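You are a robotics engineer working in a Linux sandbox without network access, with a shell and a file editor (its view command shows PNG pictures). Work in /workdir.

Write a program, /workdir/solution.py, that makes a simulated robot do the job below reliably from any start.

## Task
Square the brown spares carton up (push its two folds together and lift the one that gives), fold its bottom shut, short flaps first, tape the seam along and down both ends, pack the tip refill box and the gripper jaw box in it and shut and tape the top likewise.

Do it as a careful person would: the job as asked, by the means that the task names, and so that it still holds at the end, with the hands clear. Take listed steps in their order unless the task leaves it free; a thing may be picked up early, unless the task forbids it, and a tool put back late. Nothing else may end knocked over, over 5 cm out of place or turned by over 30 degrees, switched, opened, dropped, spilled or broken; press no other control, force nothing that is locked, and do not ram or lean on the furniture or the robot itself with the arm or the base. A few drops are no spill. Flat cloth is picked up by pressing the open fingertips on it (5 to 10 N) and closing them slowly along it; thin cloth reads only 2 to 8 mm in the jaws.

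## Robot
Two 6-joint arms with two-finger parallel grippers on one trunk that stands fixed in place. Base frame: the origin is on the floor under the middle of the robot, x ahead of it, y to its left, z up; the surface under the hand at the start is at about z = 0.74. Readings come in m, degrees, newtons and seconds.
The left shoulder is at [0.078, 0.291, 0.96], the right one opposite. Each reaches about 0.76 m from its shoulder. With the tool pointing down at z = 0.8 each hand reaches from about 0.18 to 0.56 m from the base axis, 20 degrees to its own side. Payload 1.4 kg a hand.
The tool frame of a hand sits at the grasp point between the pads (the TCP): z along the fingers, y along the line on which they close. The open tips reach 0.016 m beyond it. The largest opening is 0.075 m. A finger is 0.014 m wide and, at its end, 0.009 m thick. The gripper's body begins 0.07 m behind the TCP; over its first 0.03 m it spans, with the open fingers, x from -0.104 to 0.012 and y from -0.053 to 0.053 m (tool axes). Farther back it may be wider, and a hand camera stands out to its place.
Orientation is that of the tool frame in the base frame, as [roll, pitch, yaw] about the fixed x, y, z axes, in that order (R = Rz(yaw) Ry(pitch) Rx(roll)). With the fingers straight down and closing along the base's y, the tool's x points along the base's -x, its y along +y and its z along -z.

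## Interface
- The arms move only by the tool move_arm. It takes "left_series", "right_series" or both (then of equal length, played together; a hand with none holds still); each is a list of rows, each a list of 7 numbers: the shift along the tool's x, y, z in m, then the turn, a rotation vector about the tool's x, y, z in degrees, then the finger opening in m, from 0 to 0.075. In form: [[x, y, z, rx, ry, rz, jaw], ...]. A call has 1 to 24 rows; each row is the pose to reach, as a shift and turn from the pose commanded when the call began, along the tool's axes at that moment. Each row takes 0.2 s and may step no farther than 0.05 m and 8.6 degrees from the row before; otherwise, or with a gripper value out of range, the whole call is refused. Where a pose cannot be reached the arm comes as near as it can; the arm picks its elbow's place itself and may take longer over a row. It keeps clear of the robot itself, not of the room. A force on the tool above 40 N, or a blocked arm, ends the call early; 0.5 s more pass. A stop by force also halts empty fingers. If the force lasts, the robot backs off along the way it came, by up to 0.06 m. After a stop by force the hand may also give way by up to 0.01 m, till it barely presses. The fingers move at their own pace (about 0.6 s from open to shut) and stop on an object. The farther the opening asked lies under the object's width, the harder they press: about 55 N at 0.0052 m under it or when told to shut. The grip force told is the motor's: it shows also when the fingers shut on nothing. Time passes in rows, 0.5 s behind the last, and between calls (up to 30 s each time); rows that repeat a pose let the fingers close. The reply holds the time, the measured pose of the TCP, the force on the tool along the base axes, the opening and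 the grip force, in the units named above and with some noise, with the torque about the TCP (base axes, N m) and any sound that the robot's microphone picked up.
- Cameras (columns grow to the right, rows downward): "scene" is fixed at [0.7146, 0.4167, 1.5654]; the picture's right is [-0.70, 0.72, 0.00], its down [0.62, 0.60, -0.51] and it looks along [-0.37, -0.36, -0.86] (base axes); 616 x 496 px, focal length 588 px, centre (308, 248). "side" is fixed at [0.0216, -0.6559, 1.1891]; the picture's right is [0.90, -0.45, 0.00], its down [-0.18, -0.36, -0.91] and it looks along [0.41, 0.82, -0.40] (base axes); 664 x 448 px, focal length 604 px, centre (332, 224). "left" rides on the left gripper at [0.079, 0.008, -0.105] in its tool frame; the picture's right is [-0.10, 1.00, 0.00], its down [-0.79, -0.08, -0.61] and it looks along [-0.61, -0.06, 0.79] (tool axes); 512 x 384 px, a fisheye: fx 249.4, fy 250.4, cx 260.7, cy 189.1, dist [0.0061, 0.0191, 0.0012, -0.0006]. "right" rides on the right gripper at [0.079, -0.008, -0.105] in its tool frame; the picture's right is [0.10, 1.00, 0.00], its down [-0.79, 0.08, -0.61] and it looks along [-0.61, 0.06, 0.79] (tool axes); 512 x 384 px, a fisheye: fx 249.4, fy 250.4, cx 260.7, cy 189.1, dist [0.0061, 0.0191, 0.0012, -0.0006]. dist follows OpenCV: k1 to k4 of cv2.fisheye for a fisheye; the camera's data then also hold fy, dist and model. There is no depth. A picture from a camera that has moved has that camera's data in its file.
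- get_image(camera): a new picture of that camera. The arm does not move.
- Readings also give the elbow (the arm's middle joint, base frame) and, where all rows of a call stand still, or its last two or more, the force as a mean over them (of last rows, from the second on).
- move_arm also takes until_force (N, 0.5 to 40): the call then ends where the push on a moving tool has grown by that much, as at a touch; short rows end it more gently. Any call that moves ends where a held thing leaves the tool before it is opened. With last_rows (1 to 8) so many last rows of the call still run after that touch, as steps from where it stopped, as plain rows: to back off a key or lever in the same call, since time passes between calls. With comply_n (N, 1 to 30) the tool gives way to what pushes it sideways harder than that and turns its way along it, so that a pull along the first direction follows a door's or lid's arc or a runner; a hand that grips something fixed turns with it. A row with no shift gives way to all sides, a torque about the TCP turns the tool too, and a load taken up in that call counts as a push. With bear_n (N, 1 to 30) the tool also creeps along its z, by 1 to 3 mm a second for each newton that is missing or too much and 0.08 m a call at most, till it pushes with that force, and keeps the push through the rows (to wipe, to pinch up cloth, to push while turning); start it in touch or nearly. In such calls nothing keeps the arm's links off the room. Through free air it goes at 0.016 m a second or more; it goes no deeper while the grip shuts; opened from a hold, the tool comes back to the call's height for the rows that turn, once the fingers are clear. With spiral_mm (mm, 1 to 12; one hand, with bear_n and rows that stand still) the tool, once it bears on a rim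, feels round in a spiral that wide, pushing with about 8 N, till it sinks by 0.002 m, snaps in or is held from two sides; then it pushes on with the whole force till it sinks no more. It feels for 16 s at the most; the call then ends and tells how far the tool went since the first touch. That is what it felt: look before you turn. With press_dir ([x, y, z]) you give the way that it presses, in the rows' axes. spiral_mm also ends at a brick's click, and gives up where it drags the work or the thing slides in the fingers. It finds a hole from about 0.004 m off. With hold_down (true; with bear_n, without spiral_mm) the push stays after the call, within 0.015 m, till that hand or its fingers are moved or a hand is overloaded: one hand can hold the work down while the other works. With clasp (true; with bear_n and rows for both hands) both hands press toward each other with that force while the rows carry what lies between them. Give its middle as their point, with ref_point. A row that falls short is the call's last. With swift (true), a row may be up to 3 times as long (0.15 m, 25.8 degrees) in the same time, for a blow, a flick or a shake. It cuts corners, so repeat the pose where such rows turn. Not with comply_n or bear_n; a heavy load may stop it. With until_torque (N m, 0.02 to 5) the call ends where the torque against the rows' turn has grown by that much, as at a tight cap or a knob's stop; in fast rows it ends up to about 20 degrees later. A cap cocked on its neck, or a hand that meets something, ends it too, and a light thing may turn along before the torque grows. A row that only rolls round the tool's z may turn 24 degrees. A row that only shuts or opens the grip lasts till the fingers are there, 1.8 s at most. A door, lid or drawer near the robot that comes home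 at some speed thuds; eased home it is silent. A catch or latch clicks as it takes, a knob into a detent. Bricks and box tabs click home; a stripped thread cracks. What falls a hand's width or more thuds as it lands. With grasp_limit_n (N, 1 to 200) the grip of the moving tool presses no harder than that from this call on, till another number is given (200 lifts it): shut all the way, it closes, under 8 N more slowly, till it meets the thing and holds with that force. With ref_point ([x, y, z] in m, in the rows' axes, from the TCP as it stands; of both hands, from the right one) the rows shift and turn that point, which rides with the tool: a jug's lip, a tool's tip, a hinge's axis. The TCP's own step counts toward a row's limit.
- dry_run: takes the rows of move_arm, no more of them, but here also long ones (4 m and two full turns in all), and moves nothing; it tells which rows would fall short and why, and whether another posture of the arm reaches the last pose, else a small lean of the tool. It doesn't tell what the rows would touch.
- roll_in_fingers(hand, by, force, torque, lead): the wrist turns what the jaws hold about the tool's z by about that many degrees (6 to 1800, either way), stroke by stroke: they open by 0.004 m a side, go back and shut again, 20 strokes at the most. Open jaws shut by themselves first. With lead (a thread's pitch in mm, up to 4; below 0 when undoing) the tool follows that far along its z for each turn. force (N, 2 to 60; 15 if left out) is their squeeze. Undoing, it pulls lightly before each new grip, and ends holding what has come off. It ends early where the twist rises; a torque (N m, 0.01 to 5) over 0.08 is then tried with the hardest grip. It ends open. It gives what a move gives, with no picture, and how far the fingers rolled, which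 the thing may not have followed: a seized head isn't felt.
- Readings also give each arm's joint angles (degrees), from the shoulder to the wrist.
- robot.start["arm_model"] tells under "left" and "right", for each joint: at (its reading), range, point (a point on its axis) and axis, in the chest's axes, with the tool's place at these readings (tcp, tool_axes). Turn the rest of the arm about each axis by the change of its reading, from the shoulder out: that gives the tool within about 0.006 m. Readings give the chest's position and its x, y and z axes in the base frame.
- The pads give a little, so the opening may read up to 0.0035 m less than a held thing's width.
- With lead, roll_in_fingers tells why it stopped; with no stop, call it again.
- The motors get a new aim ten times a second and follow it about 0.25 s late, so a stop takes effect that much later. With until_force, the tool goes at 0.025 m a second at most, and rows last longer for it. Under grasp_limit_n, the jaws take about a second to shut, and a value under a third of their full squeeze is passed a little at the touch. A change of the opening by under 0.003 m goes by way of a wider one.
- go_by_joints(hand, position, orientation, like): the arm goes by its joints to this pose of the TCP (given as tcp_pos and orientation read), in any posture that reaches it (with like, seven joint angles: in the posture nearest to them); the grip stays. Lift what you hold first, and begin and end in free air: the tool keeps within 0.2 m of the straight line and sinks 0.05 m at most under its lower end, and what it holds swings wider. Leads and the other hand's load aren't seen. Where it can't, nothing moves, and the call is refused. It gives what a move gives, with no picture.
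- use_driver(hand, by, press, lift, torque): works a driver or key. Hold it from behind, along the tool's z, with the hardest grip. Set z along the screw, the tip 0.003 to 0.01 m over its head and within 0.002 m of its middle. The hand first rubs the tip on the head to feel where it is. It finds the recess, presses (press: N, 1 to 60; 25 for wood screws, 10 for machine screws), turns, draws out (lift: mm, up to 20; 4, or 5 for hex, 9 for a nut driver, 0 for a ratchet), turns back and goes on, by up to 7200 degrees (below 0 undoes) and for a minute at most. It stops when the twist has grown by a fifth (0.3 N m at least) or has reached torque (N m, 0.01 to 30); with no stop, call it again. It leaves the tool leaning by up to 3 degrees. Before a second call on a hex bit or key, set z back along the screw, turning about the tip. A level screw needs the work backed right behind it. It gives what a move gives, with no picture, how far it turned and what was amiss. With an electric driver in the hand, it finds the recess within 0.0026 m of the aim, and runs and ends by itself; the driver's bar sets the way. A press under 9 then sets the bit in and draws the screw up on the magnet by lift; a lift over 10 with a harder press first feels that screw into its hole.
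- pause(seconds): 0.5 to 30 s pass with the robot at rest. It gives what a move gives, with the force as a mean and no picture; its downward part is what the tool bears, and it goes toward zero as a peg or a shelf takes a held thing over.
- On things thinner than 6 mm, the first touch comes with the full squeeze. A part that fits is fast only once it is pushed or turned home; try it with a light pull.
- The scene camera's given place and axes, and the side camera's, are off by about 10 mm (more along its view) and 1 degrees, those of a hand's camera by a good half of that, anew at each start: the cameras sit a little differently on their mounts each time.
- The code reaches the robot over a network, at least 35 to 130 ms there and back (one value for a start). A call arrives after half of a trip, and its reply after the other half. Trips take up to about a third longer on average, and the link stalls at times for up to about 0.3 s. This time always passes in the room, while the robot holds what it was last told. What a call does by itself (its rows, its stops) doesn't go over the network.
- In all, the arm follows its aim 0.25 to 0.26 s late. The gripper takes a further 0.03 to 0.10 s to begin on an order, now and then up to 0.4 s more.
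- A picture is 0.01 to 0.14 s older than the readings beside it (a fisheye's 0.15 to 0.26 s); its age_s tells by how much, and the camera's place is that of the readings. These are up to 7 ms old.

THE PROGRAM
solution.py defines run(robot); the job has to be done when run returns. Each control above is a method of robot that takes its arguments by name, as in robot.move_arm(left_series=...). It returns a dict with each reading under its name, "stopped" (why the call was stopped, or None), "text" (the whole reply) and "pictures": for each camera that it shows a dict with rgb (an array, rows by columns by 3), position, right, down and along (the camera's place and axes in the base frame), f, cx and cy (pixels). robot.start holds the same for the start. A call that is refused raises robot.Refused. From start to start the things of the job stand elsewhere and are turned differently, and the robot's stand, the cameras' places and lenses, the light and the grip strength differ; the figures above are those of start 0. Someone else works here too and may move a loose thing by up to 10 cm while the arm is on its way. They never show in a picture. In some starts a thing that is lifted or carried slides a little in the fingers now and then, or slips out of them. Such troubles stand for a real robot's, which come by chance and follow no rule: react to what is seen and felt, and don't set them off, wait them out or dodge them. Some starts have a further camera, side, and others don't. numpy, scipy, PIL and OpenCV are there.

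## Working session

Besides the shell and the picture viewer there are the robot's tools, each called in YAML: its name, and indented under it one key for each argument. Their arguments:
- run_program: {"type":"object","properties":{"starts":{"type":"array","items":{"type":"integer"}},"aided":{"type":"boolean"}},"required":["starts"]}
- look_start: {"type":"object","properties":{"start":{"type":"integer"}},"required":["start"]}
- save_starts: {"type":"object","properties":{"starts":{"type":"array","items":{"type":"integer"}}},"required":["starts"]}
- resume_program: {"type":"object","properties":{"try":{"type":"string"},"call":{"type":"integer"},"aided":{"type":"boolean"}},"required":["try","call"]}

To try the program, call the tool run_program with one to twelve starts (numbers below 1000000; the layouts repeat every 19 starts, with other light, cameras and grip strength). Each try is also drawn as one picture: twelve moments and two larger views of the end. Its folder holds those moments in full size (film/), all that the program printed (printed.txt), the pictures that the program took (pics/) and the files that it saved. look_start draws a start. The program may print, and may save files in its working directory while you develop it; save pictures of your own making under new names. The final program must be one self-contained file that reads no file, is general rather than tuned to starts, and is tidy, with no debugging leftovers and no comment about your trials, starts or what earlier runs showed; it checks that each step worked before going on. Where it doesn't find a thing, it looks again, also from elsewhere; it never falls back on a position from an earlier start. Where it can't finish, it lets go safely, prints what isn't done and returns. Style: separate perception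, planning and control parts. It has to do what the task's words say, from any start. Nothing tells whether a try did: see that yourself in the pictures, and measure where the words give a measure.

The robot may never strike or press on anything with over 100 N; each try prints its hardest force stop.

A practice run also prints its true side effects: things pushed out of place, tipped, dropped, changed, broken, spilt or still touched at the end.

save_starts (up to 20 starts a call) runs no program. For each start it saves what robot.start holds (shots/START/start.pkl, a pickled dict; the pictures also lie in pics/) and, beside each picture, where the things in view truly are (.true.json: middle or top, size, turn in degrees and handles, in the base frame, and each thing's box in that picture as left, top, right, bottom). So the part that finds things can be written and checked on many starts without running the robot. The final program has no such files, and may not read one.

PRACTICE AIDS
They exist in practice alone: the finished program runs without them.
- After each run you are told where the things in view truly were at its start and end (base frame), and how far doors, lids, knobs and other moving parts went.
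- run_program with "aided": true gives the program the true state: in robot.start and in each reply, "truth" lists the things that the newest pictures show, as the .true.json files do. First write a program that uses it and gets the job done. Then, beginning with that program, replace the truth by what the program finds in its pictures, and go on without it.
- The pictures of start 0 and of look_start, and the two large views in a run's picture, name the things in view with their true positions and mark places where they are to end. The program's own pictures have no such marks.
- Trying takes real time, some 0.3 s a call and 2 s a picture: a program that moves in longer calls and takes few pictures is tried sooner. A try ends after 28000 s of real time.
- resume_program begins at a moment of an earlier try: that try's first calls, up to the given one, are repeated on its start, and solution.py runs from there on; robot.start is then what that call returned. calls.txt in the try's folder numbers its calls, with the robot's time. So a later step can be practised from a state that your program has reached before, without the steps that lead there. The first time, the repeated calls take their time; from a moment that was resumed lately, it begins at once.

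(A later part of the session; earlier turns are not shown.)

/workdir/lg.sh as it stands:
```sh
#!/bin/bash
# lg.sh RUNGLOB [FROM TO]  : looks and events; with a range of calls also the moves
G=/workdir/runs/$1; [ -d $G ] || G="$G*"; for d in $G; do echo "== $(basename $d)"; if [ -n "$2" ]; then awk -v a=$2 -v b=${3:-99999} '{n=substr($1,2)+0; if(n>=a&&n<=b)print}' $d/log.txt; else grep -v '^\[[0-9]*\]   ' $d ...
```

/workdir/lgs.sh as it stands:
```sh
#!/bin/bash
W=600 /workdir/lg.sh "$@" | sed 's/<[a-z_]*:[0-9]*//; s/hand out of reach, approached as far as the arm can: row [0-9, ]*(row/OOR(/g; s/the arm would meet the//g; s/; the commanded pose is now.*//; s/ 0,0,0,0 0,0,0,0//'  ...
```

```bash
cd /workdir; cat s/f_job.py | tail -c +28900
```

```text
        rig.move([steady(6 * cos(a)) for a in angles], [on_long_flap(rim, 'front', a, 6) for a in angles], speed=0.04)
        rig.pause(4)
        rig.move([steady(1), steady()], [on_long_flap(rim, 'front', *place) for place in ((70, 3), (50, 0), (45, 0, 0.02))],
                 speed=0.06)
        rig.move([astride_back_flap(rim, 0.055, height, 0.065) for height in (0.003, 0.095)])
        if self.find(CARTON).flap('front') < 40:
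            raise Interrupted('the front flap sprang back')

    def bend_back_flap(self):
        rim, rig, first = self.carton.rim(), self.rig, self.carton.flap('back')
        angles = np.linspace(first, 88, 7)
        self.approach(on_long_flap(rim, 'back', first, gap=0.02), against_front_wall(rim, 0.02))
        self.expect(self.carton.folded(back=51), self.carton.folded(back=25))
        rig.move(on_long_flap(rim, 'back', first), against_front_wall(rim, 0), speed=0.04)
        rig.move([on_long_flap(rim, 'back', a, 6) for a in angles], [against_front_wall(rim, 0, 6 * cos(a)) for a in angles],
                 speed=0.04)
        rig.pause(4)
        rig.move([on_long_flap(rim, 'back', *place) for place in ((70, 3), (50, 0), (45, 0, 0.03))],
                 [against_front_wall(rim, *place) for place in ((0, 1), (0, 0), (0.04, 0))], speed=0.06)
        if self.find(CARTON).flap('back') < 40:
            raise Interrupted('the back flap sprang back')

    def on_seam(self, along, height, lean, forward=0.0, upward=0.0):
        """The right hand's aim for a place of the gun's roller and a force on it."""
        rim, grasp = self.carton.rim(), self.arms['right'].load.grasp
        return Aim(gun_on_seam(rim, along, height, lean) @ grasp, upward * Z - forward * rim[:3, 0], at=inv(grasp)[:3, 3])

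    def take_gun(self):
        """Takes the gun as taping needs it held; where it lies badly for that, it is first laid anew."""
        arm = self.arms['right']

        def ease(gun):
            if not gun.lies_flat():
                return -np.inf
            if gun.T[2, 2] < 0:
                return swing_comfort(arm, gun, self.space(GUN))
            return grasp_comfort(arm, gun, gun_grasp(), self.space(GUN))

        for _ in range(8):
            gun = self.things[GUN]
            if arm.load and apart(arm.load.grasp, gun_grasp())[1] < 10:
                return
            if arm.load:
                self.put_back('right')
            elif ease(gun) < 2:
                self.shift(GUN, [], lambda place: ease(place) > 8)
            elif gun.T[2, 2] < 0:
                self.swing_gun_over()
            else:
                self.pick('right', gun, gun_grasp())
        raise Failed('the gun cannot be taken')

    def swing_gun_over(self):
        """Lays the gun on its other face, with a grip so light that it swings between the fingers."""
        gun = self.things[GUN]
        self.grip('right', gun, inv(gun.T) @ swinging_over(gun)[0][0], 12)
        tools, guns = swinging_over(self.things[GUN])
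        self.rig.move(right=tools, speed=0.08)
        self.leave('right', gun.at(guns[-1]))

    def tape(self):
        """Holds the long flaps shut and lays one strip up the right wall, along the seam and down the left wall."""
        rig, gun = self.rig, self.on_seam
        self.take_gun()
        self.go('right', gun(0.145, 0.04, -8))
        rig.move(right=gun(0.145, 0.03, -8), speed=0.04)
        self.measure_grasp('right')
        rim = self.carton.rim()
        self.approach(on_both_flaps(rim, 50, height=0.03), None)
        self.expect(self.carton.folded(front=90, back=90))
        rig.move([on_both_flaps(rim, angle, 15 * sin(angle) * (angle > 50)) for angle in range(50, 91, 10)], speed=0.04)
        self.confirm(CARTON)
        rim, wall = self.carton.rim(), LONG / 2 + BOARD + ROLLER
        for push in (5.5, 7, 8.5):
            rig.heard()
            rig.move(right=[gun(0.138, -0.01, -8), gun(0.135, -0.046, -8)], speed=0.06)
            rig.move(right=[gun(wall, -0.045, -8), gun(wall, -0.042, -8, push)], speed=0.04, hold=3)
            rig.move(right=gun(wall, -0.012, -8, push, 1), speed=0.03)
            if 'rip' in rig.heard():
                break
        rig.move(right=[gun(wall, -0.008, -8, 2, 1), gun(wall, 0.02, -8, 0, 1), gun(0.10, 0.02, -8),
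                        gun(0.098, ROLLER, -8, 1, -8), gun(0.03, ROLLER, -18, 1.5, -8)], speed=0.04)
        held = self.arms['left'].aim
        rig.move(Aim(), speed=0.04)
        rig.move([shifted(held, rim[:3, :3] @ step) for step in ([-0.01, 0, 0.03], [-0.03, 0.08, 0.03])])
        rig.move(beside_seam(rim, -0.04, 0.095, 0.025), by_joints=True)
        lean = last_lean(self.arms['right'], rim)
        rig.move(right=[gun(-0.04, ROLLER, 18, 1.5, -8), gun(-0.09, ROLLER, lean, 1.5, -8)], speed=0.04)
        rig.move([beside_seam(rim, -0.02, 0.055, 0.015), beside_seam(rim, -0.02, 0.043)], speed=0.08)
        rig.move(beside_seam(rim, -0.02, 0.043, press=15), speed=0.04)
        rig.move(right=[gun(-0.105, ROLLER, lean, 1.5, -7), gun(-0.108, ROLLER, lean, 1, -1), gun(-0.13, 0.01, lean, 1),
                        gun(-0.13, -0.014, lean), gun(-wall, -0.014, lean), gun(-wall, -0.014, lean, -5.5)], speed=0.04, hold=2)
        rig.move(right=gun(-wall, -0.042, lean, -5.5, -1), speed=0.03)
        rig.heard()
        for lean in (38, 30, 20):
            rig.move(right=gun(-wall, -0.042, lean, -4), speed=0.04)
            if 'snap' in rig.heard():
                break
        self.strip_laid = True
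        rig.move(right=[gun(-wall, -0.042, lean), gun(-0.136, -0.04, lean), gun(-0.138, -0.04, 35)], speed=0.06)
        rig.move([Aim(), shifted(self.arms['left'].aim, [-0.01, 0.01, 0.02])], speed=0.06)
        rig.travel(self.space(), at_rest('left'))
        rig.move(right=[gun(-0.138, 0.04, 30), gun(-0.05, 0.07, 0)], speed=0.1)

    def stow_gun(self):
        """Lays the gun where it was, or, while there is work to do, as near as leaves room for that."""
        def stowed():
            return self.things[GUN].T[2, 2] > 0.99 and near(self.things[GUN].T, place.T, 0.03, 20)

        place = self.free_place('right', self.homes[GUN], gun_grasp(), [] if self.packed else [(WORK_AREA, 0)], most_turn=15)
        if self.arms['right'].load or not stowed():
            self.take_gun()
            self.put('right', place)
        if not stowed():
            raise Interrupted('the gun does not lie where it was put')

    def check_tape(self):
        """Looks whether the flaps stay shut and tape lies along the seam and down both ends."""
        pictures, least = [], 0.4 if self.poor_strips else 0.65
        self.expect(self.carton.folded(front=90, back=90), self.carton.folded(front=51, back=51))
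        for choice in range(3):
            pictures += self.view_ends(choice)
            shares = taped_shares(pictures, self.find(CARTON, pictures=pictures), self.others(CARTON))
            if (shares > least).all():
                break
        self.strip_laid = False
        self.poor_strips += 1
        if min(self.carton.flap('front'), self.carton.flap('back')) < 80 or (shares <= least).any():
            raise Interrupted('the tape did not take everywhere')
        self.poor_strips = 0

    # -------------------------------------------------------------------------------------- packing

    def splay(self):
        """Bends the short flaps outward, to make way for the hands."""
        rim, rig = self.carton.rim(), self.rig

        def aims(*place, **more):
            return [in_short_flap(rim, hand, *place, **more) for hand in HANDS]

        self.approach(*aims(0, gap=0.012, height=0.05))
        self.expect(self.carton.folded(left=-24, right=-24))
        rig.move(*aims(0, gap=0.012))
        rig.move_both([aims(angle, 3) for angle in (10, 25, 40, 55)], speed=0.04)
        rig.pause(4)
        rig.move_both([aims(25), aims(0), aims(0, height=0.06)], speed=0.06)
        if max(map(self.find(CARTON).flap, HANDS)) > -12:
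            raise Interrupted('a short flap sprang back')

    def open_wide(self):
        self.bring(FOLDING_PLACE)
        if max(map(self.carton.flap, HANDS)) > -12:
            self.splay()

    def take_box(self, name, along):
        """Takes a box as the carton needs it held; one that lies badly for that is first set elsewhere."""
        def grasp_of(box):
            hand = self.hand_for(name)
            return best_grasp(self.arms[hand], packing_grasps(box, hand, along), self.space(name))

        def suits(place):
            return all(grasp_of(place.nudged({axis: off}))[0] > 6 for axis, off in product('xy', (0.012, -0.012)))

        if grasp_of(self.things[name])[0] < 3:
            self.shift(name, [], suits)
        ease, box, grasp = grasp_of(self.things[name])
        if ease < 0:
            raise Interrupted(f'the {name} is out of reach')
        self.pick(self.hand_for(name), box, grasp)

    def pack(self, name, along, across, tilt):
        """Lays a box along one long wall; it goes in tilted, so that the hand keeps clear of that wall."""
        if name in self.packed:
            return
        self.open_wide()
        hand, rig = self.hand_for(name), self.rig
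        if not self.arms[hand].load:
            self.take_box(name, along)

        def inside(share, height, lean=0.0):
            pitch = np.interp(height, (0.12, 0.19), (0, 12))
            return in_carton(self.carton, self.things[name], hand, along, share * across, height, lean * tilt, pitch)

        self.go(hand, inside(0.3, 0.2) @ self.arms[hand].load.grasp)
        grasp = self.measure_grasp(hand)
        self.confirm(CARTON)
        rig.move(**{hand: [inside(0.3, 0.19) @ grasp, inside(0.4, 0.12, 0.3) @ grasp]}, speed=0.06)
        rig.settle(hand)
        rig.move(**{hand: [inside(0.75, 0.05, 1) @ grasp, inside(1, 0.002, 1) @ grasp]}, speed=0.04)
        self.things[name] = box = self.things[name].at(inside(1, 0))
        way_out = [inside(1, 0.002, 1), inside(0.75, 0.03, 1), inside(0.2, 0.10), inside(0, 0.17)]
        if not shows_inside(self.draw_out(hand, box, grasp, way_out), self.carton, box):
            self.expect(*box.fallen())
            raise Interrupted(f'the {name} is not in the carton')
        self.note_packed(name)
        self.find(CARTON)

    def draw_out(self, hand, box, grasp, way):
        """Lets go of a box in the carton, and gives the hand's picture from above.

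        Fingers that open too far are wedged between a wall and the other box, and take everything up with them.
        """
        for play in (0.0045, 0.0025, 0.001):
            self.release(hand, box.size[1] + play)
            self.rig.move(**{hand: [T @ grasp for T in way[1:]]}, speed=0.06)
            picture = self.cameras.take(hand)
            if colour_share(picture, box.at(self.arms[hand].T @ inv(grasp), resting=False)) < 0.55:
                return picture
            self.rig.move(**{hand: [T @ grasp for T in way[-2::-1]]}, speed=0.06)
        raise Failed('the hand is stuck in the carton')

    def note_packed(self, name):
        self.packed.append(self.things.pop(name).name)
        self.doubts.pop(name, None)
        self.expect(self.carton)

    def look_after(self, name, hands):
        """A box that left the fingers over the carton may have landed in it."""
        thing, carton = self.things[name], self.carton
        if isinstance(thing, Box) and carton.T[2, 2] > 0.5 and clearance(footprint(thing), footprint(carton)) < 0.02:
            if any(shows_inside(picture, carton, thing) for picture in self.view(dict.fromkeys(hands, carton.rim()[:3, 3]))):
                return self.note_packed(name)
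        self.find(name, hands)

    def push_aside(self):
        """Slides the first box against the near wall, which leaves room for the second and the fingers."""
        self.open_wide()
        self.approach(beside_box(self.carton, 'left', 0.008, 0.185, 0, pitch=10), at_rest('right'))

        def tips(*place, **more):
            return beside_box(self.carton, 'left', *place, **more)

        self.rig.move([tips(0.015, 0.1, -6), tips(0.025, 0.055, -10)], speed=0.08)
        self.rig.settle('left')
        self.rig.move([tips(0.025, 0.016, -10), tips(0.01, 0.016, -3), tips(-0.007, 0.016, 0)], speed=0.03)
        self.rig.move([tips(0.003, 0.02, 0), tips(0.003, 0.12, 0), tips(0.003, 0.185, 0, pitch=10)], speed=0.08)
        self.expect(self.carton)
        self.find(CARTON)

    # -------------------------------------------------------------------------------------- giving up

    def let_go(self):
        """Sets down what the hands hold and takes them away, as far as that can be done."""
        try:
            self.back_off()
            for hand in HANDS:
                self.put_back(hand)
            self.withdraw()
        except (Interrupted, Failed) as reason:
            print(f'The hands could not be cleared: {reason}.')


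def run(robot):
    job = Job(robot)
    steps = job.steps()
    for number, (_, step) in enumerate(steps):
        try:
            job.attempt(step)
        except Failed as reason:
            job.let_go()
            print(f'Gave up: {reason}. Not done: {"; ".join(text for text, _ in steps[number:])}.')
            return
    print('The carton is packed, shut and taped.')
```

```bash
cd /workdir; cat s/e_control.py
```

```text
# ======================================================================================================
# Control
# ======================================================================================================

STIFFNESS = np.array([75.0, 85, 80, 10, 12, 10])            # N m for each radian
FRICTION = np.array([0.35, 1.1, 1.0, 1.35, 1.15, 1.35])     # how far each joint trails its command
BACKLASH = np.array([0.15, 0, 0, 0.5, 0.35, 0.65])          # how far each joint trails its reading
SETTLED = np.array([0.17, 0.2, 0.2, 0.4, 0.4, 0.9])
ROW_TIME, ROW_SHIFT, ROW_TURN, ROWS = 0.2, 0.047, 8.2, 24

Load = namedtuple('Load', 'name grasp grip origin')


class Interrupted(Exception):
    """A motion was stopped, or something isn't as expected; the step may be tried again."""


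class Arm:
    """What is known of one arm. Commands lead the aim by what the soft joints lose to friction and load."""

    def __init__(self, name, start):
        self.name = name
        self.kinematics = Kinematics(start['arm_model'][name], np.array(start['chest position']))
        self.offsets, self.load = np.zeros(6), None
        self.read(start)
        self.jaw = JAW_OPEN
        self.forget_command()

    def read(self, reply):
        orientation = Rotation.from_euler('xyz', reply[self.name + '_orientation'], degrees=True).as_matrix()
        self.q_read = np.array(reply[self.name + '_joint angles'])[JOINTS]
        self.read_pose(pose(orientation, reply[self.name + '_tcp_pos']))
        self.width = reply[self.name + '_grip_width']

    def read_pose(self, T):
        self.reading, self.q_read = T, self.kinematics.inverse(T, self.q_read, 3)[0]

    @property
    def q(self):
        return self.q_read + self.offsets - BACKLASH * self.ways

    @property
    def T(self):
        return self.kinematics.forward(self.q)

    def forget_command(self):
        """After a stop the robot's commanded pose is the one that it reads."""
        self.ways, self.wrench, self.trim = np.zeros((3, 6))
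        self.commanded, self.aim, self.q_aim = self.reading, self.T, self.q

    def set_offsets(self, offsets):
        self.q_aim, self.offsets = self.q_aim + offsets - self.offsets, offsets
        self.aim = self.kinematics.forward(self.q_aim)

    def spheres(self, q, whole=False):
        """The arm's spheres in a posture, with those of what it holds."""
        spheres = self.kinematics.spheres(q, self.jaw)[:None if whole else -UPPER_ARM]
        if self.load is None:
            return spheres
        return np.vstack([spheres, placed_spheres(self.kinematics.forward(q) @ inv(self.load.grasp), self.load.grip.spheres)])

    def command_for(self, T, wrench):
        """Takes a new aim and gives the pose to command for it."""
        q = self.kinematics.inverse(T, self.q_aim)[0]
        self.ways = np.clip(self.ways + (q - self.q_aim) / 0.4, -1, 1)
        self.q_aim, self.aim, self.wrench = q, T, wrench
        if self.load is not None:
            lever = apply(T @ inv(self.load.grasp), self.load.grip.balance) - T[:3, 3]
            wrench = wrench + np.r_[Z, np.cross(lever, Z)] * self.load.grip.weight
        lead = np.degrees(self.kinematics.jacobian(q)[1].T @ wrench / STIFFNESS) + (FRICTION + BACKLASH) * self.ways
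        q = q - self.offsets + lead + self.trim
        return self.kinematics.forward(np.clip(q, self.kinematics.low + 2, self.kinematics.high - 2))

    def nudge(self):
        """The pose to command so that the joints make up what they miss; one that turns back is led gently."""
        miss = self.q_aim - self.q
        way = np.where(abs(miss) > SETTLED, np.sign(miss), 0)
        self.trim = np.where(way * self.ways > 0.9, self.trim + 0.8 * miss, np.where(way, -0.45 * FRICTION * way, self.trim))
        self.ways = np.where(way, way, self.ways)
        return self.command_for(self.aim, self.wrench)

    def error(self):
        """How far the fingertips are from their aim."""
        return apply(self.T, 0.014 * Z) - apply(self.aim, 0.014 * Z)


class Rig:
    """Moves both arms through aims."""

    def __init__(self, robot):
        self.robot, self.sounds, self.adrift, self.chance = robot, '', set(), np.random.default_rng(0)
        self.arms = {hand: Arm(hand, robot.start) for hand in HANDS}

    def _take(self, reply):
        self.sounds += str(reply.get('heard', ''))
        for arm in self.arms.values():
            arm.read(reply)

    def heard(self):
        """The sounds since this was last asked."""
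        sounds, self.sounds = self.sounds, ''
        return sounds

    def move(self, left=None, right=None, speed=0.15, turn=None, rows=1, hold=0, by_joints=False, **options):
        """Takes each hand through its poses or aims in step with the other; every leg lasts so many rows or more."""
        paths = {hand: [aim if isinstance(aim, Aim) else Aim(aim) for aim in (path if isinstance(path, list) else [path])]
                 for hand, path in zip(HANDS, (left, right)) if path is not None}
        turn = turn or np.clip(40 * speed, 2, 6)
        plan = {hand: [] for hand in paths}
        for i in range(max(map(len, paths.values()))):
            legs = {hand: self._leg(self.arms[hand], path[min(i, len(path) - 1)], by_joints) for hand, path in paths.items()}
            count = max(rows, *(int(np.ceil(max(shift / speed / ROW_TIME, bend / turn, change / 4) - 0.01))
                                for _, shift, bend, change in legs.values()))
            for hand, (along, *_) in legs.items():
                arm = self.arms[hand]
                plan[hand] += [(arm.command_for(*along(k / count)), arm.jaw) for k in range(1, count + 1)]
        self._play({hand: steps + steps[-1:] * hold for hand, steps in plan.items()}, **options)

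    def move_both(self, pairs, **options):
        self.move(*map(list, zip(*pairs)), **options)

    @staticmethod
    def _leg(arm, aim, by_joints):
        """A function that gives pose and wrench along the way to an aim; its length, its turn and its change of force."""
        start, first, q = arm.aim, arm.wrench, arm.q_aim
        end = start if aim.T is None else aim.T
        last = np.r_[aim.force, np.cross(end[:3, :3] @ aim.at, aim.force)]
        shift, bend = apart(start, end)
        swing = arm.kinematics.solve(end, q)[0] - q if by_joints else np.zeros(6)
        if aim.jaw is not None:
            arm.jaw = aim.jaw
        if shift > 0.004 or bend > 2:
            arm.trim = np.zeros(6)

        def along(share):
            T = arm.kinematics.forward(q + swing * share) if by_joints and share < 1 else between(start, end, share)
            return T, first + (last - first) * share

        return along, shift, max(bend, abs(swing).max()), length((last - first)[:3])

    def _play(self, plan, **options):
        rows, before = {hand: [] for hand in plan}, {hand: self.arms[hand].commanded for hand in plan}
        for steps in zip(*plan.values()):
            spans = [apart(before[hand], T) for hand, (T, _) in zip(plan, steps)]
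            count = int(max(max(shift / ROW_SHIFT, bend / ROW_TURN) for shift, bend in spans)) + 1
            for hand, (T, jaw) in zip(plan, steps):
                rows[hand] += [(between(before[hand], T, k / count), jaw) for k in range(1, count + 1)]
                before[hand] = T
        for first in range(0, max(map(len, rows.values())), ROWS):
            series = {}
            for hand in rows:
                arm, part = self.arms[hand], rows[hand][first:first + ROWS]
                series[hand + '_series'] = [[*untwist(inv(arm.commanded) @ T).tolist(), float(np.clip(jaw, 0, JAW_OPEN))]
                                            for T, jaw in part]
                arm.commanded = part[-1][0]
            reply = self.robot.move_arm(**series, **options)
            self._take(reply)
            if reply['stopped']:
                self._restart(HANDS, 'now the measured one' not in reply['stopped'])
                raise Interrupted(reply['stopped'])
            if 'out of reach' in reply['text']:
                miss = max(length(self.arms[hand].error()) for hand in plan)
                self._restart(plan, True)
                if miss > 0.015:
                    raise Interrupted('a pose was out of reach')
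                return

    def _restart(self, hands, in_doubt):
        """After a call that ended early, goes on from where the hands are; that is only roughly what is commanded."""
        for hand in hands:
            self.arms[hand].forget_command()
            self.adrift.add(hand)
        if in_doubt:
            self.anchor()

    def anchor(self):
        """Where a commanded pose is in doubt, commands the hand's aim outright."""
        for arm in map(self.arms.get, sorted(self.adrift)):
            T = arm.command_for(arm.aim, arm.wrench)
            orientation = Rotation.from_matrix(T[:3, :3]).as_euler('xyz', degrees=True)
            try:
                self._take(self.robot.go_by_joints(hand=arm.name, position=T[:3, 3].tolist(),
                                                   orientation=orientation.tolist(),
                                                   like=np.insert(arm.q_read, 2, 0).tolist()))
            except self.robot.Refused:
                continue
            arm.commanded = T
            self.adrift.remove(arm.name)

    def settle(self, *hands):
        """Nudges free hands till they are within 2 mm of their aims."""
        for _ in range(3):
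            plan = {arm.name: [(arm.nudge(), arm.jaw)] for arm in map(self.arms.get, hands) if length(arm.error()) > 0.002}
            if plan:
                self._play(plan)

    def travel(self, space, left=None, right=None):
        """Takes the hands to their aims through free air, one after the other."""
        goals = {hand: aim if isinstance(aim, Aim) else Aim(aim) for hand, aim in zip(HANDS, (left, right))
                 if aim is not None}
        goals = {hand: aim for hand, aim in goals.items() if aim.jaw is not None or not np.allclose(aim.T, self.arms[hand].aim)}
        self.anchor()
        while goals:
            routes = {}
            for hand, aim in goals.items():
                arm = self.arms[hand]
                arm.jaw = arm.jaw if aim.jaw is None else aim.jaw
                routes[hand] = route(arm, self.arms[OTHER[hand]], aim.T, space, self.chance)
                if routes[hand][0] <= 0:
                    break
            hand = min(routes, key=lambda name: routes[name][0])
            del goals[hand]
            self.move(**{hand: routes[hand][1]}, speed=0.15 if self.arms[hand].load else 0.2, by_joints=True,
                      hold=int(not goals))
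        self.adrift.update(hand for hand, aim in zip(HANDS, (left, right))
                           if aim is not None and length(self.arms[hand].error()) > 0.016)
        self.anchor()

    def pause(self, seconds):
        self._take(self.robot.pause(seconds=seconds))
```

```bash
cd /workdir; cat s/d_planning.py
```

```text
# ======================================================================================================
# Planning
# ======================================================================================================

WORK_AREA = np.array([(0.2, -0.28), (0.6, -0.335), (0.6, 0.325), (0.2, 0.29)])    # the hands sweep it low
TABLE_EDGE = 0.25                           # the table begins no farther ahead than this
PARKING = ((0.22, 0.7), (-0.65, 0.55))      # where things may be set aside
UNSEEN = [(block(0.4, 1.0, 0.58), pose(p=[0.73, 0, TABLE])), (block(0.9, 2.0, 0.14), pose(p=[0.6, 0, TABLE]))]
FLAT_PLACE = level([0.368, 0.06, TABLE], -90)
FOLDING_PLACE = level([0.355, 0, TABLE], -90)
TAPING_PLACES = [level([x, y, TABLE], yaw) for x, y, yaw in ((0.42, -0.035, -33), (0.41, -0.035, -34), (0.405, -0.035, -37))]
SWINGING_PLACE = level([0.5, -0.605, TABLE], 56) @ pose(rot(Y, 180))     # of a gun that lies on its wrong face
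RELAXED = np.array([0, 10, 110, 30, 90, 0.0])
SIGHT_LINE = rot(Y, 20)                     # turns the line that a hand's camera sees best along onto the tool's z
CAMERA = np.array([0.079, 0, -0.105])
# Where a hand's camera may stand as seen from what it looks at: the distance, and pairs of an azimuth,
# counted toward the hand's side, and an elevation.
OUTER_BEARINGS = 0.42, ((180, 62), (150, 55), (180, 50), (150, 42), (-150, 50), (125, 55))
INNER_BEARINGS = 0.42, ((105, 45), (130, 45), (80, 42), (150, 55), (105, 30), (130, 30), (150, 35))
CLOSE_BEARINGS = 0.27, ((92, 30), (100, 30), (100, 40), (105, 33), (110, 28))


class Aim:
    """A tool pose (None: stay), the force to exert there at a point in tool axes, and the jaws' opening."""

    def __init__(self, T=None, force=NONE, jaw=None, at=0.012 * Z):
        self.T, self.force, self.jaw, self.at = T, np.asarray(force, float), jaw, at


# ------------------------------------------------------------------------------------------ free ways

class Space:
    """The boxes that an arm has to keep off."""

    def __init__(self, solids):
        self.solids, solids = solids, [*solids, *ROBOT_STAND, TABLE_TOP]
        self.R = np.array([T[:3, :3] for _, T in solids])
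        self.p = np.array([T[:3, 3] for _, T in solids])
        self.half = np.array([solid.half for solid, _ in solids])

    def gaps(self, spheres):
        """For each box, how far the nearest of the spheres is from it."""
        beyond = abs((spheres[None, :, :3] - self.p[:, None]) @ self.R) - self.half[:, None]
        return (length(np.maximum(beyond, 0)) + np.minimum(beyond.max(axis=2), 0) - spheres[:, 3]).min(axis=1)


def gap_between(these, those):
    """How far the spheres of two arms are apart, beyond what the robot itself keeps between them."""
    return (length(these[:, None, :3] - those[None, :, :3]) - these[:, 3:] - those[:, 3]).min() - 0.035


def route(arm, other, goal, space, chance, clearance=0.025):
    """A way by the joints to a pose. Gives how much clearance it lacks at its worst, and its poses."""
    kinematics, obstacle = arm.kinematics, other.spheres(other.q_aim, whole=True)

    def room(q):
        spheres = arm.spheres(q)
        return np.r_[space.gaps(spheres), gap_between(spheres, obstacle)]

    start, end = arm.q_aim, kinematics.solve(goal, arm.q_aim)[0]
    room_at_start, room_at_end = room(start), room(end)

    def lack(way, limit):
        worst = 0.0
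        for a, b in zip(way, way[1:]):
            for q in np.linspace(a, b, int(abs(b - a).max() / 4) + 2)[1:]:
                near_ends = np.minimum(room_at_start + 0.001 * abs(q - start).max(),
                                       room_at_end + 0.001 * abs(q - end).max())
                worst = max(worst, (np.minimum(clearance, near_ends - 0.004) - room(q)).max())
                if worst >= limit:
                    return worst
        return worst

    best = lack([start, end], 1), []
    for attempt in range(120):
        if best[0] <= 0:
            break
        vias = []
        for share in ([0.5], [0.15, 0.85])[attempt % 2]:
            T = kinematics.forward(start + (end - start) * np.clip(share + 0.2 * chance.normal(), 0, 1))
            detour = (0.04 * SIDE[arm.name] * Y + 0.1 * Z + 0.06 * chance.normal(size=3)) * min(1, 0.25 + attempt / 40)
            via = kinematics.inverse(shifted(T, detour), start + (end - start) * share, 12)[0]
            vias.append(np.clip(via, kinematics.low + 8, kinematics.high - 8))
        best = min(best, (lack([start, *vias, end], best[0]), vias), key=lambda tried: tried[0])
    return max(best[0], clearance - room_at_end[-1]), [kinematics.forward(q) for q in best[1]] + [goal]


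def comfort(arm, poses, space=None, jaw=0.0):
    """A measure in degrees of how easily an arm takes some poses in turn; below 0 it can't."""
    q, worst = RELAXED, np.inf
    for k, T in enumerate(poses):
        q, miss = arm.kinematics.inverse(T, q, 25) if k else arm.kinematics.solve(T, q)
        worst = min(worst, arm.kinematics.ease(q, miss))
        if space and worst > 0:
            worst = min(worst, 2000 * space.gaps(arm.kinematics.spheres(q, jaw)[:-UPPER_ARM]).min())
    return worst


# ------------------------------------------------------------------------------------------ viewpoints

def gaze(target, azimuth, elevation, distance, roll):
    """The tool pose from which the hand's camera looks at a point."""
    away = rot(Z, azimuth) @ rot(Y, -elevation) @ X
    R = axes(-away, -Z) @ rot(Z, roll) @ SIGHT_LINE
    return pose(R, target + distance * away - R @ CAMERA)


def hiding(spheres, camera, marks):
    """The share of some marks that an arm's spheres hide from a camera."""
    return (nearest_sphere(spheres * [1, 1, 1, 1.4], camera, unit(marks - camera)) < length(marks - camera)).mean()


def viewpoints(arm, target, space, other_arm, scene_camera, bearings=None):
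    """Poses from which a hand sees a point; first those in which the arm leaves the scene camera's view free."""
    marks = target + np.array(list(product((-0.1, 0, 0.1), (-0.13, 0, 0.13), (-0.03, 0.05))))
    distance, directions = bearings or (OUTER_BEARINGS if target[1] * SIDE[arm.name] > 0.15 else INNER_BEARINGS)
    found = []
    for azimuth, elevation in directions:
        for roll in (0, 45, -45, 90):
            T = gaze(target, azimuth * SIDE[arm.name], elevation, distance, roll * SIDE[arm.name])
            q, miss = arm.kinematics.inverse(T, RELAXED, 20)
            spheres = arm.kinematics.spheres(q, JAW_OPEN)
            room = min(space.gaps(spheres[:-UPPER_ARM]).min(), gap_between(spheres, other_arm))
            if arm.kinematics.ease(q, miss) > 8 and room > 0.04:
                found.append((hiding(spheres, scene_camera, marks) + 0.03 * len(found), T))
                break
    return [T for _, T in sorted(found, key=lambda view: view[0])]


def at_rest(hand, ahead=0.3, aside=0.3):
    return Aim(slanted([ahead, aside * SIDE[hand], 1.0], Y * SIDE[hand], 10))


def out_of_sight(arm, camera, thing, space):
    """The rest at which an arm hides the least of a thing from a camera."""
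    def cost(aim):
        spheres = arm.kinematics.spheres(arm.kinematics.solve(aim.T, RELAXED)[0], JAW_OPEN)
        return hiding(spheres, camera, marks_of(thing)) + (comfort(arm, [aim.T], space) < 8)

    return min((at_rest(arm.name, *place) for place in product((0.3, 0.42, 0.2), (0.3, 0.42, 0.55, 0.68))), key=cost)


def calibration_poses(arm, other, target, space, count=9):
    """Poses from which a hand sees the flat carton, with its joints as differently bent as can be."""
    chance, side, postures = np.random.default_rng(1), SIDE[arm.name], []
    obstacle = other.spheres(other.q_aim, whole=True)
    for _ in range(250):
        azimuth, elevation, distance, roll = chance.uniform((50, 35, 0.27, -110), (200, 88, 0.38, 110))
        q, miss = arm.kinematics.inverse(gaze(target, azimuth * side, elevation, distance, roll), RELAXED, 12)
        spheres = arm.kinematics.spheres(q, JAW_OPEN)
        if (arm.kinematics.ease(q, miss) > 10 and space.gaps(spheres[:-UPPER_ARM]).min() > 0.025
                and gap_between(spheres, obstacle) > 0.045):
            postures.append(q)
    chosen = [arm.q_aim]
    for _ in range(min(count, len(postures))):
        chosen.append(max(postures, key=lambda q: length((q - chosen) * [1.5, 1.5, 1.5, 1, 1, 0.6]).min()))
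    tour = [chosen.pop(0)]
    while chosen:
        tour.append(chosen.pop(int(abs(chosen - tour[-1]).max(axis=1).argmin())))
    return [arm.kinematics.forward(q) for q in tour[1:]]


# ------------------------------------------------------------------------------------------ grasps

def fingertips(point, z, x, reach=0.010):
    """The tool pose that puts the spot this far beyond the TCP on a point."""
    R = axes(z, x)
    return pose(R, np.asarray(point) - reach * R[:, 2])


def slanted(point, out, tilt):
    """Fingertips on a point, with the hand leaning toward out and its camera outermost."""
    return fingertips(point, -unit(out) * sin(tilt) - Z * cos(tilt), unit(out))


def gun_grasp(tilt=12, turn=0, along=0.0, roll=0):
    """The tool's pose in the gun's axes: on the handle close behind the roll, leaning back from it."""
    R = rot(HANDLE_WAY, roll) @ axes(-Z * cos(tilt) - HANDLE_WAY * sin(tilt), -HANDLE_WAY) @ rot(Z, turn)
    return pose(R, HANDLE + (along - 0.041) * HANDLE_WAY - (0.004 - 0.003 * cos(roll)) * Z)


def swinging_over(gun):
    """Plans to raise the gun by the end of its handle till it hangs, draw it in and lower it on its other face.

    It swings between the fingers, and comes down askew since its roll lies to one side. Gives the tool's and the gun's poses.
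    """
    inward, end, size = unit(gun.T[:3, :3] @ HANDLE_WAY * [1, 1, 0]), HANDLE + 0.04 * HANDLE_WAY, 0.286
    foot = np.array([*(apply(gun.T, end) - size * inward)[:2], TABLE])
    tools, guns = [], []
    for angle, drawn, lift in ([(angle, 0, 0) for angle in range(0, 85, 14)] + [(90, 0, 0.03), (90, size, 0.03)]
                               + [(angle, size, -0.004 * sin(angle)) for angle in range(96, 181, 14)]):
        point = foot + (size * cos(angle) + drawn) * inward + (size * sin(angle) + 0.028 * abs(cos(angle)) + lift) * Z
        pitch = np.interp(angle, (0, 90, 180), (0, 45, 24))
        tools.append(pose(axes(-inward * sin(pitch) - Z * cos(pitch), inward), point))
        askew = rot(Z, -22 * (angle > 90))
        guns.append(pose(askew @ rot(np.cross(inward, Z), angle) @ gun.T[:3, :3], point) @ pose(p=-end))
    return tools, guns


def swing_comfort(arm, gun, space):
    tools, guns = swinging_over(gun)
    swept = np.vstack([placed_spheres(T, GUN_SPHERES) for T in guns[1:]])
    room = min(space.gaps(swept)[:-1].min() - 0.01, tools[0][0, 3] - TABLE_EDGE)
    return min(2000 * room, comfort(arm, tools, space, 0.05))


def box_grasp(box, pitch, along=0.0, roll=0):
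    """The tool's pose in a box's axes: across it at its top, with the hand's camera toward the box's +x."""
    return pose(rot(X, roll) @ rot(Y, pitch) @ np.diag([1, -1, -1]), [along, 0, box.size[2] / 2 - 0.002])


def turned_round(box):
    return box.at(box.T @ level(NONE, 180))


def grasp_comfort(arm, thing, grasp, space):
    T = thing.T @ grasp
    return comfort(arm, [shifted(T, 0.06 * Z), T], Space(space.solids + thing.bulk()), min(thing.grip.width + 0.028, JAW_OPEN))


def best_grasp(arm, choices, space):
    """Of some triples of a cost, a thing and a grasp, the best; it is given with its comfort in place of the cost."""
    rated = [(grasp_comfort(arm, thing, grasp, space), cost, thing, grasp) for cost, thing, grasp in choices]
    ease, _, thing, grasp = max(rated, key=lambda choice: (choice[0] > 3, min(choice[0], 20) - choice[1]))
    return ease, thing, grasp


def packing_grasps(box, hand, place):
    """The grasps with which a hand fits in the carton while the box is at this place along it."""
    return [(0.3 * pitch, candidate, box_grasp(box, pitch, 0.003 - 0.0017 * pitch + SIDE[hand] * place))
            for candidate, pitch in product((box, turned_round(box)), (0, 10, 20))]


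def moving_grasps(thing):
    """The grasps with which a thing can be set elsewhere."""
    if isinstance(thing, Gun):
        ways = product((12, 30, 50, -5, -25), (0, 180), (0, 0.03, 0.06), (0, 22, -22, 180, 158, -158))
        choices = [(0.1 * abs(tilt - 12) + turn / 60 + 150 * along + 0.3 * abs(wrapped(roll, 180)), thing,
                    gun_grasp(tilt, turn, along, roll)) for tilt, turn, along, roll in ways]
        return [choice for choice in choices if (thing.T @ choice[2])[2, 2] < -0.2]
    return [(0.05 * abs(pitch) + 100 * along + 0.4 * abs(roll), box, box_grasp(thing, pitch, along, roll))
            for box, pitch, along, roll in product((thing, turned_round(thing)), (-20, 0, 20, 40), (0, 0.03), (0, 15, -15))]


def footprint(*things):
    return cv2.convexHull(np.float32(np.vstack([thing.corners()[:, :2] for thing in things])))[:, 0]


def clearance(these, those):
    """About how far two convex polygons are apart; below 0 they overlap."""
    gaps = []
    for a, b in ((these, those), (those, these)):
        sides = unit(np.roll(a, -1, axis=0) - a)
        normals = np.c_[sides[:, 1], -sides[:, 0]]
        gaps.append(((b @ normals.T).min(axis=0) - (a @ normals.T).max(axis=0)).max())
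    return max(gaps)


def parking_places(thing, taken, most_turn):
    """The thing at free places of the table, clear of the polygons taken; the nearest come first."""
    (near, far), (right, left) = PARKING
    turns = [turn for turn in (0, 15, -15, 30, -30, 60, -60, 90, -90, 135, -135, 180) if abs(turn) <= most_turn]
    steps = product(np.arange(-0.3, 0.31, 0.02), np.arange(-0.36, 0.37, 0.02), turns)
    for x, y, turn in sorted(steps, key=lambda step: np.hypot(*step[:2]) + abs(step[2]) / 2000 + (step[2] / 300) ** 2):
        moved = thing.nudged({'x': x, 'y': y, 'yaw': turn})
        shape = footprint(moved)
        if ((shape > (near, right)) & (shape < (far, left))).all() and all(
                clearance(shape, polygon) > gap for polygon, gap in taken):
            yield moved


# ------------------------------------------------------------------------------------------ the carton

def edge_on(footing, hand, along, height, tilt, across=0.0):
    """Shut fingers that lean out along the lying carton, with their inner edge at a place of its footing."""
    inward = SIDE[hand] * X
    middle = np.array([along, across, height]) - FINGER_THICK * (inward * cos(tilt) + Z * sin(tilt))
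    return footing @ fingertips(middle, inward * sin(tilt) - Z * cos(tilt), -Y, FINGER_END)


def dragging(footing, height, press=0, across=0.0):
    """Both hands on the flat carton."""
    return [Aim(edge_on(footing, hand, along, height, 15, across), -press * Z, 0)
            for hand, along in zip(HANDS, (-0.03, 0.17))]


def rolling(carton, goal, forward):
    """Plans a quarter roll away from the robot, with the carton clasped by its short walls.

    The hands take it near its middle, forward of it by so much. Gives a function that tells the hands' aims
    for an angle, a height over the table, a gap to the walls and a squeeze, and the carton as it ends.
    """
    start = level(carton.middle(), yaw_of(carton.T)) @ pose(p=-forward * Y)
    corners, held = apply(inv(start), carton.corners()), inv(start) @ carton.T
    end = goal @ pose(p=-held[2, 3] * Y)

    def aims(angle, height, gap=0.0, squeeze=0):
        frame = between(start, end, angle / 90)
        frame[2, 3] = TABLE + 0.002 + height - (corners @ rot(X, -angle).T)[:, 2].min()
        frame = frame @ pose(rot(X, 52 - angle))
        return [Aim(frame @ slanted(-side * X * (0.116 + gap), -side * X, 49) @ pose(rot(Z, -145 * side)),
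                    side * squeeze * frame[:3, 0], 0) for side in SIDE.values()]

    return aims, carton.at(end @ pose(rot(X, -90)) @ held)


def can_roll(arms, carton):
    """Whether the hands can take the lying carton for a roll, with some room left to the robot's stand."""
    aims = rolling(carton, FOLDING_PLACE, 0.01)[0](0, 0.01, 0.01)
    return all(comfort(arms[hand], [aim.T, shifted(aim.T, -0.017 * X)], Space([])) > 3 for hand, aim in zip(HANDS, aims))


def carrying(arms, carton, goal):
    """Plans to clasp the carton high on two walls and set it down at a goal.

    Gives a function that tells the hands' aims for a share of the way, a height, a gap and a squeeze.
    """
    start = carton.rim()
    end = shifted(goal, (start[2, 3] - TABLE) * Z)
    axis = 0 if abs(wrapped(yaw_of(start) + 90)) < 45 else 1
    space = Space(carton.solids())

    def aim(hand, style, share, height=0.0, gap=0.0, squeeze=0):
        frame = between(start, end, share)
        out = frame[:3, axis] * np.sign(start[1, axis]) * SIDE[hand]
        point = frame[:3, 3] + out * ((LONG, WIDE)[axis] / 2 + 0.011 + gap) + Z * (height - 0.018)
        return Aim(slanted(point, rot(Z, style[0]) @ out, 48) @ pose(rot(Z, style[1])), -squeeze * out, 0)

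    def ease(hand, style):
        return min(comfort(arms[hand], [aim(hand, style, share, 0.02, 0.02).T for share in (0, 1)]) - 15,
                   comfort(arms[hand], [aim(hand, style, 0, 0, 0.006).T], space))

    styles = list(product((-50, -35, -20, 0, 20, 35, 50), (-135, -90, -45, 45, 90, 135, 180)))
    best = {hand: max(styles, key=lambda style: ease(hand, style)) for hand in HANDS}
    return lambda *place, **more: [aim(hand, best[hand], *place, **more) for hand in HANDS]


def flap_axes(inward, angle):
    """The direction along a flap at this angle, and that out of its outer face."""
    return Z * cos(angle) + inward * sin(angle), Z * sin(angle) - inward * cos(angle)


def on_short_flap(rim, hand, angle, push=0, gap=0.0):
    """Shut fingers on the outside of the short flap on a hand's side."""
    inward = SIDE[hand] * X
    along, out = flap_axes(inward, angle)
    point = -inward * LONG / 2 - Z * BOARD + along * (0.058 - 0.00004 * angle) + out * (BOARD + 0.005 + gap)
    tilt = np.interp(angle, (-30, 0, 90, 150), (60, 55, 40, 20))
    return Aim(rim @ slanted(point, -inward, tilt), -push * rim[:3, :3] @ out, 0)


def in_short_flap(rim, hand, angle, push=0, gap=0.0, height=0.0):
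    """Shut fingers on the inside of the short flap on a hand's side, which is bent out by this angle."""
    inward = SIDE[hand] * X
    along, out = flap_axes(inward, -angle)
    point = -inward * (LONG / 2 - (FINGER_THICK + gap) * cos(angle)) + along * 0.055
    point = point + Z * (0.004 * sin(angle) - BOARD + height)
    return Aim(rim @ fingertips(point, -Z, -Y, 0.012), push * rim[:3, :3] @ out, 0)


def on_long_flap(rim, wall, angle, push=0, gap=0.0, radius=0.052):
    """Shut fingers on the outside of a long flap: the right hand's on the front one, the left hand's on the back one."""
    inward, place, lean, tilt, thick = {'front': (Y, -0.055, -Y, 57, 0.006),
                                        'back': (-Y, -0.03, 0.9 * Y - X, 50, 0.006 + 0.004 * cos(angle))}[wall]
    along, out = flap_axes(inward, angle)
    point = X * place - inward * WIDE / 2 + along * radius + out * (BOARD + thick + gap)
    return Aim(rim @ slanted(point, lean, tilt), -push * rim[:3, :3] @ out, 0)


def astride_back_flap(rim, across, height, jaw, pull=0):
    """The left hand with a finger on either side of the back flap; the inner one keeps the short flap down."""
    return Aim(rim @ slanted([-0.06, across, height], -X, 50), -pull * rim[:3, 1], jaw)


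def against_front_wall(rim, gap, push=0):
    return Aim(rim @ slanted([-0.03, -0.08 - gap, -0.012], -Y, 57), push * rim[:3, 1], 0)


def pinching(rim, hand, height, jaw, wall=90):
    """The left hand round the upright back flap, or the right hand round the front flap."""
    side = SIDE[hand]
    point = side * np.array([WIDE / 2 * cos(wall) - 0.04, WIDE / 2 * sin(wall) + BOARD / 2, 0]) + Z * (0.048 + height)
    return Aim(rim @ slanted(point, -side * X, 35), jaw=jaw)


def on_both_flaps(rim, angle, press=0, height=0.0):
    """The left hand with a finger on either long flap."""
    along, out = flap_axes(-Y, angle)
    finger = Y * WIDE / 2 + 0.047 * along + out * [0, 0.008, 0.009]
    return Aim(rim @ slanted([-0.06, 0, finger[2] + height], -X, 25), -press * Z, 2 * finger[1] - FINGER_THICK)


def beside_seam(rim, along, across, height=0.0, press=0):
    """The left hand on the shut back flap, with its elbow out of the tape gun's way."""
    point = [along, across, BOARD + 0.008 + height]
    return Aim(rim @ fingertips(point, 0.33 * X - 0.53 * Y - Z, rot(Z, 108) @ -X, 0.012), -press * Z, 0)


def gun_on_seam(rim, along, height, lean):
    """The gun with its roller over the seam, leading toward the left wall; its handle leans that way."""
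    return rim @ pose(rot(Y, -lean) @ np.column_stack([X, Z, -Y]), [along, 0, BOARD + height])


def last_lean(arm, rim):
    """How far the gun leans at the left wall: well clear of its blade's cutting, if the wrist has that room at the robot's stand."""
    def room(lean):
        q = arm.kinematics.solve(gun_on_seam(rim, -0.13, -0.014, lean) @ arm.load.grasp, arm.q_aim)[0]
        return Space([]).gaps(arm.kinematics.spheres(q - arm.offsets, 0)[:-UPPER_ARM]).min()

    return next((lean for lean in (47, 45, 43) if room(lean) > 0.014), 41)


def taping_place(leaflets):
    """The first of some handy places at which the gun keeps clear of the leaflet, or else the clearest."""
    def gap(place):
        spheres = placed_spheres(gun_on_seam(shifted(place, 0.105 * Z), 0.135, -0.05, -8), GUN_SPHERES)
        return Space(solids_of(leaflets)).gaps(spheres)[:-len(ROBOT_STAND) - 1].min(initial=0.012)

    return max(TAPING_PLACES, key=gap)


def beside_box(carton, hand, across, height, tilt, pitch=0):
    """Shut fingers in the carton, with their tips this high over its floor."""
    R = rot(X, -tilt) @ rot(Z, 180 * (hand == 'left')) @ rot(Y, pitch) @ np.diag([1, -1, -1])
    return Aim(floor_of(carton) @ pose(R, [0, across, height]) @ pose(p=-FINGER_END * Z), jaw=0)


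def floor_of(carton):
    return level([*carton.T[:2, 3], TABLE + 0.0085], yaw_of(carton.T))


def in_carton(carton, box, hand, along, across, height, tilt, pitch):
    """The pose of a box this high over the floor of the carton."""
    rise = box.size[2] / 2 * cos(tilt) + box.size[1] / 2 * abs(sin(tilt)) + height
    return floor_of(carton) @ pose(rot(X, -tilt) @ rot(Z, 180 * (hand == 'left')) @ rot(Y, pitch), [along, across, rise])
```

```bash
cd /workdir; C=190 ./lgs.sh 077_start39 660 760; ls; ls tries 2>/dev/null | tail -20
```

```text
== 077_start39
[661] bend_front_flap:567 l e[5 -4 9] w53 F[-2 3 4] r e[-2 1 -1] w0 F[2 2 0] | [422 -36 792] y-32 r0 p-0 w93 51,95,3,87
[662] bend_front_flap:569 l e[4 -3 4] w65 F[0 0 -1] | [423 -36 792] y-32 r0 p0 w93 51,95,-2,85
[663] view:58 l e[0 -1 1] w65 F[0 -1 1] 
[664] view:58 r e[-1 1 -1] w0 F[-2 1 -2] 
[668] L66 find:69 carton seen 2s [426 -38 795] y-33 up1.0 w93 50,97,-2,83 90,97,90,97 err [3 -1 2] 0.2 truew93 51,95,-2,85 90,90,90,90
[669] approach:302 l e[-5 2 -4] w0 F[0 1 0] 
[670] approach:302 r e[0 -1 -2] w0 F[-1 -1 1] 
[671] approach:303 l e[1 1 -2] w0 F[-2 0 0] 
[672] approach:303 l e[-4 1 -4] w0 F[-1 1 0] 
[673] approach:303 l e[-3 0 -1] w0 F[-3 1 1] 
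[677] L67 confirm:82 carton seen 1s [421 -36 795] y-32 up1.0 w93 52,97,-2,83 90,97,90,97 err [-2 1 2] 0.5 truew93 51,95,-2,85 90,90,90,90
[678] bend_back_flap:578 l e[0 0 -2] w0 F[2 -1 0] r e[0 -2 -1] w0 F[-2 -2 2] | [423 -35 792] y-32 r0 p0 w93 51,95,-1,85
[679] bend_back_flap:579 l e[9 12 -2] w0 F[2 2 7] r e[1 -1 -2] w0 F[-4 -4 2] | [425 -35 792] y-33 r-0 p-0 w92 51,95,86,90
[681] bend_back_flap:582 l e[-1 0 -2] w0 F[0 0 -1] r e[-3 1 -1] w0 F[1 1 -1] | [425 -35 792] y-32 r0 p0 w92 51,95,51,88
[682] view:58 l e[-1 -1 2] w0 F[0 -1 1] 
[683] view:58 r e[-1 -1 -4] w0 F[-2 -1 -2] 
[686] L68 find:69 carton seen 2s [428 -35 795] y-33 up1.0 w91 51,97,52,83 90,97,90,97 err [3 0 2] 0.3 truew92 51,95,51,88 90,90,90,90
[687] go:145 l e[-3 -2 -2] w0 F[-1 0 0] 
[688] go:145 r e[-5 0 -2] w50 F[0 1 0] 
[691] L69 confirm:82 tape gun seen 85/86 s3.1 0s [340 -609 769] y-0 err [-3 -7 0] 0.1
[692] grip:154 r e[-7 -1 -2] w50 F[0 1 1] 
[693] grip:157 r e[-1 -1 -3] w50 F[-2 1 0] 
[694] grip:157 r e[2 0 -1] w50 F[-2 0 -1] 
[695] grip:157 r e[-1 1 -1] w50 F[-1 0 0] 
[696] grip:158 r e[0 1 0] w22 F[-1 0 0] 
[697] pick:167 r e[18 -5 12] w7 F[1 0 0] 
[698] INTERRUPTED go:145 stopped in row 1 (right hand): the held thing left the tool
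[698] go:145 r e[0 0 0] w0 F[0 0 0] 
[700] back_off:247 l e[0 0 0] w0 F[-1 0 0] r e[0 0 0] w0 F[0 0 0] 
[703] view:58 l e[1 0 0] w0 F[2 1 1] 
[704] view:58 r e[0 4 2] w0 F[1 0 -1] | [425 -35 792] y-32 r1 p-0 w92 51,95,51,88
[707] L70 find:69 tape gun seen 150/153 s3.7 1s [340 -608 769] y-0 err [0 -11 0] 0.1
[708] go:145 r e[-3 -2 -2] w50 F[0 -1 1] | [425 -35 792] y-32 r0 p0 w92 51,95,51,88
[711] L71 confirm:82 tape gun seen 86/88 s3.0 0s [336 -604 769] y-0 err [-4 -7 0] 0.2
[712] grip:154 r e[-7 -1 -1] w50 F[0 -1 0] 
[713] grip:157 r e[1 -2 -1] w50 F[-1 -1 0] 
[714] grip:157 r e[2 1 -1] w50 F[0 -1 -2] 
[715] grip:157 r e[-3 2 -2] w50 F[-1 0 -1] 
[716] grip:158 r e[-1 3 -1] w22 F[0 -1 0] 
[717] pick:167 r e[5 3 0] w22 F[-1 -1 -5] 
[718] INTERRUPTED go:145 stopped in row 22 (right hand): the held thing left the tool
[718] go:145 r e[0 0 0] w0 F[0 1 0] | [415 -29 792] y-28 r0 p0 w92 51,95,50,88
[720] back_off:247 l e[0 0 0] w0 F[1 0 0] r e[0 0 0] w0 F[-1 -1 0] 
[723] view:58 l e[-5 -3 -6] w0 F[-2 1 -1] 
[724] view:58 r e[-1 -2 -1] w0 F[-2 0 -1] 
[727] L72 find:69 tape gun seen 130/139 s2.9 13s [509 -133 769] y-23 err [5 -3 0] 0.3
[729] back_off:247 l e[-1 -5 0] w0 F[-1 2 -1] r e[0 0 0] w0 F[-2 0 0] 
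[730] withdraw:312 l e[-1 0 1] w0 F[1 -1 1] 
[731] withdraw:312 r e[-4 -2 0] w0 F[2 1 1] 
[731] END 1409s cpu 329
build.sh
cal.py
cal2.py
dev.py
exp1.py
exp10.py
exp11.py
exp12.py
exp13.py
exp14.py
exp15.py
exp16.py
exp17.py
exp18.py
exp19.py
exp2.py
exp20.py
exp21.py
exp22.py
exp23.py
exp24.py
exp25.py
exp26.py
exp27.py
exp28.py
exp29.py
exp2_sq.py
exp3.py
exp30.py
exp4.py
exp5.py
exp6.py
exp7.py
exp8.py
exp9.py
exp9_pop.py
fitf.py
fitk.py
lg.py
lg.sh
lgs.sh
mk.sh
mock.py
pics
runs
s
s_bak11
s_bak12
s_bak13
s_bak14
sh.py
shots
solution.py
src
start0
sub.py
t
tmp
util.py
```

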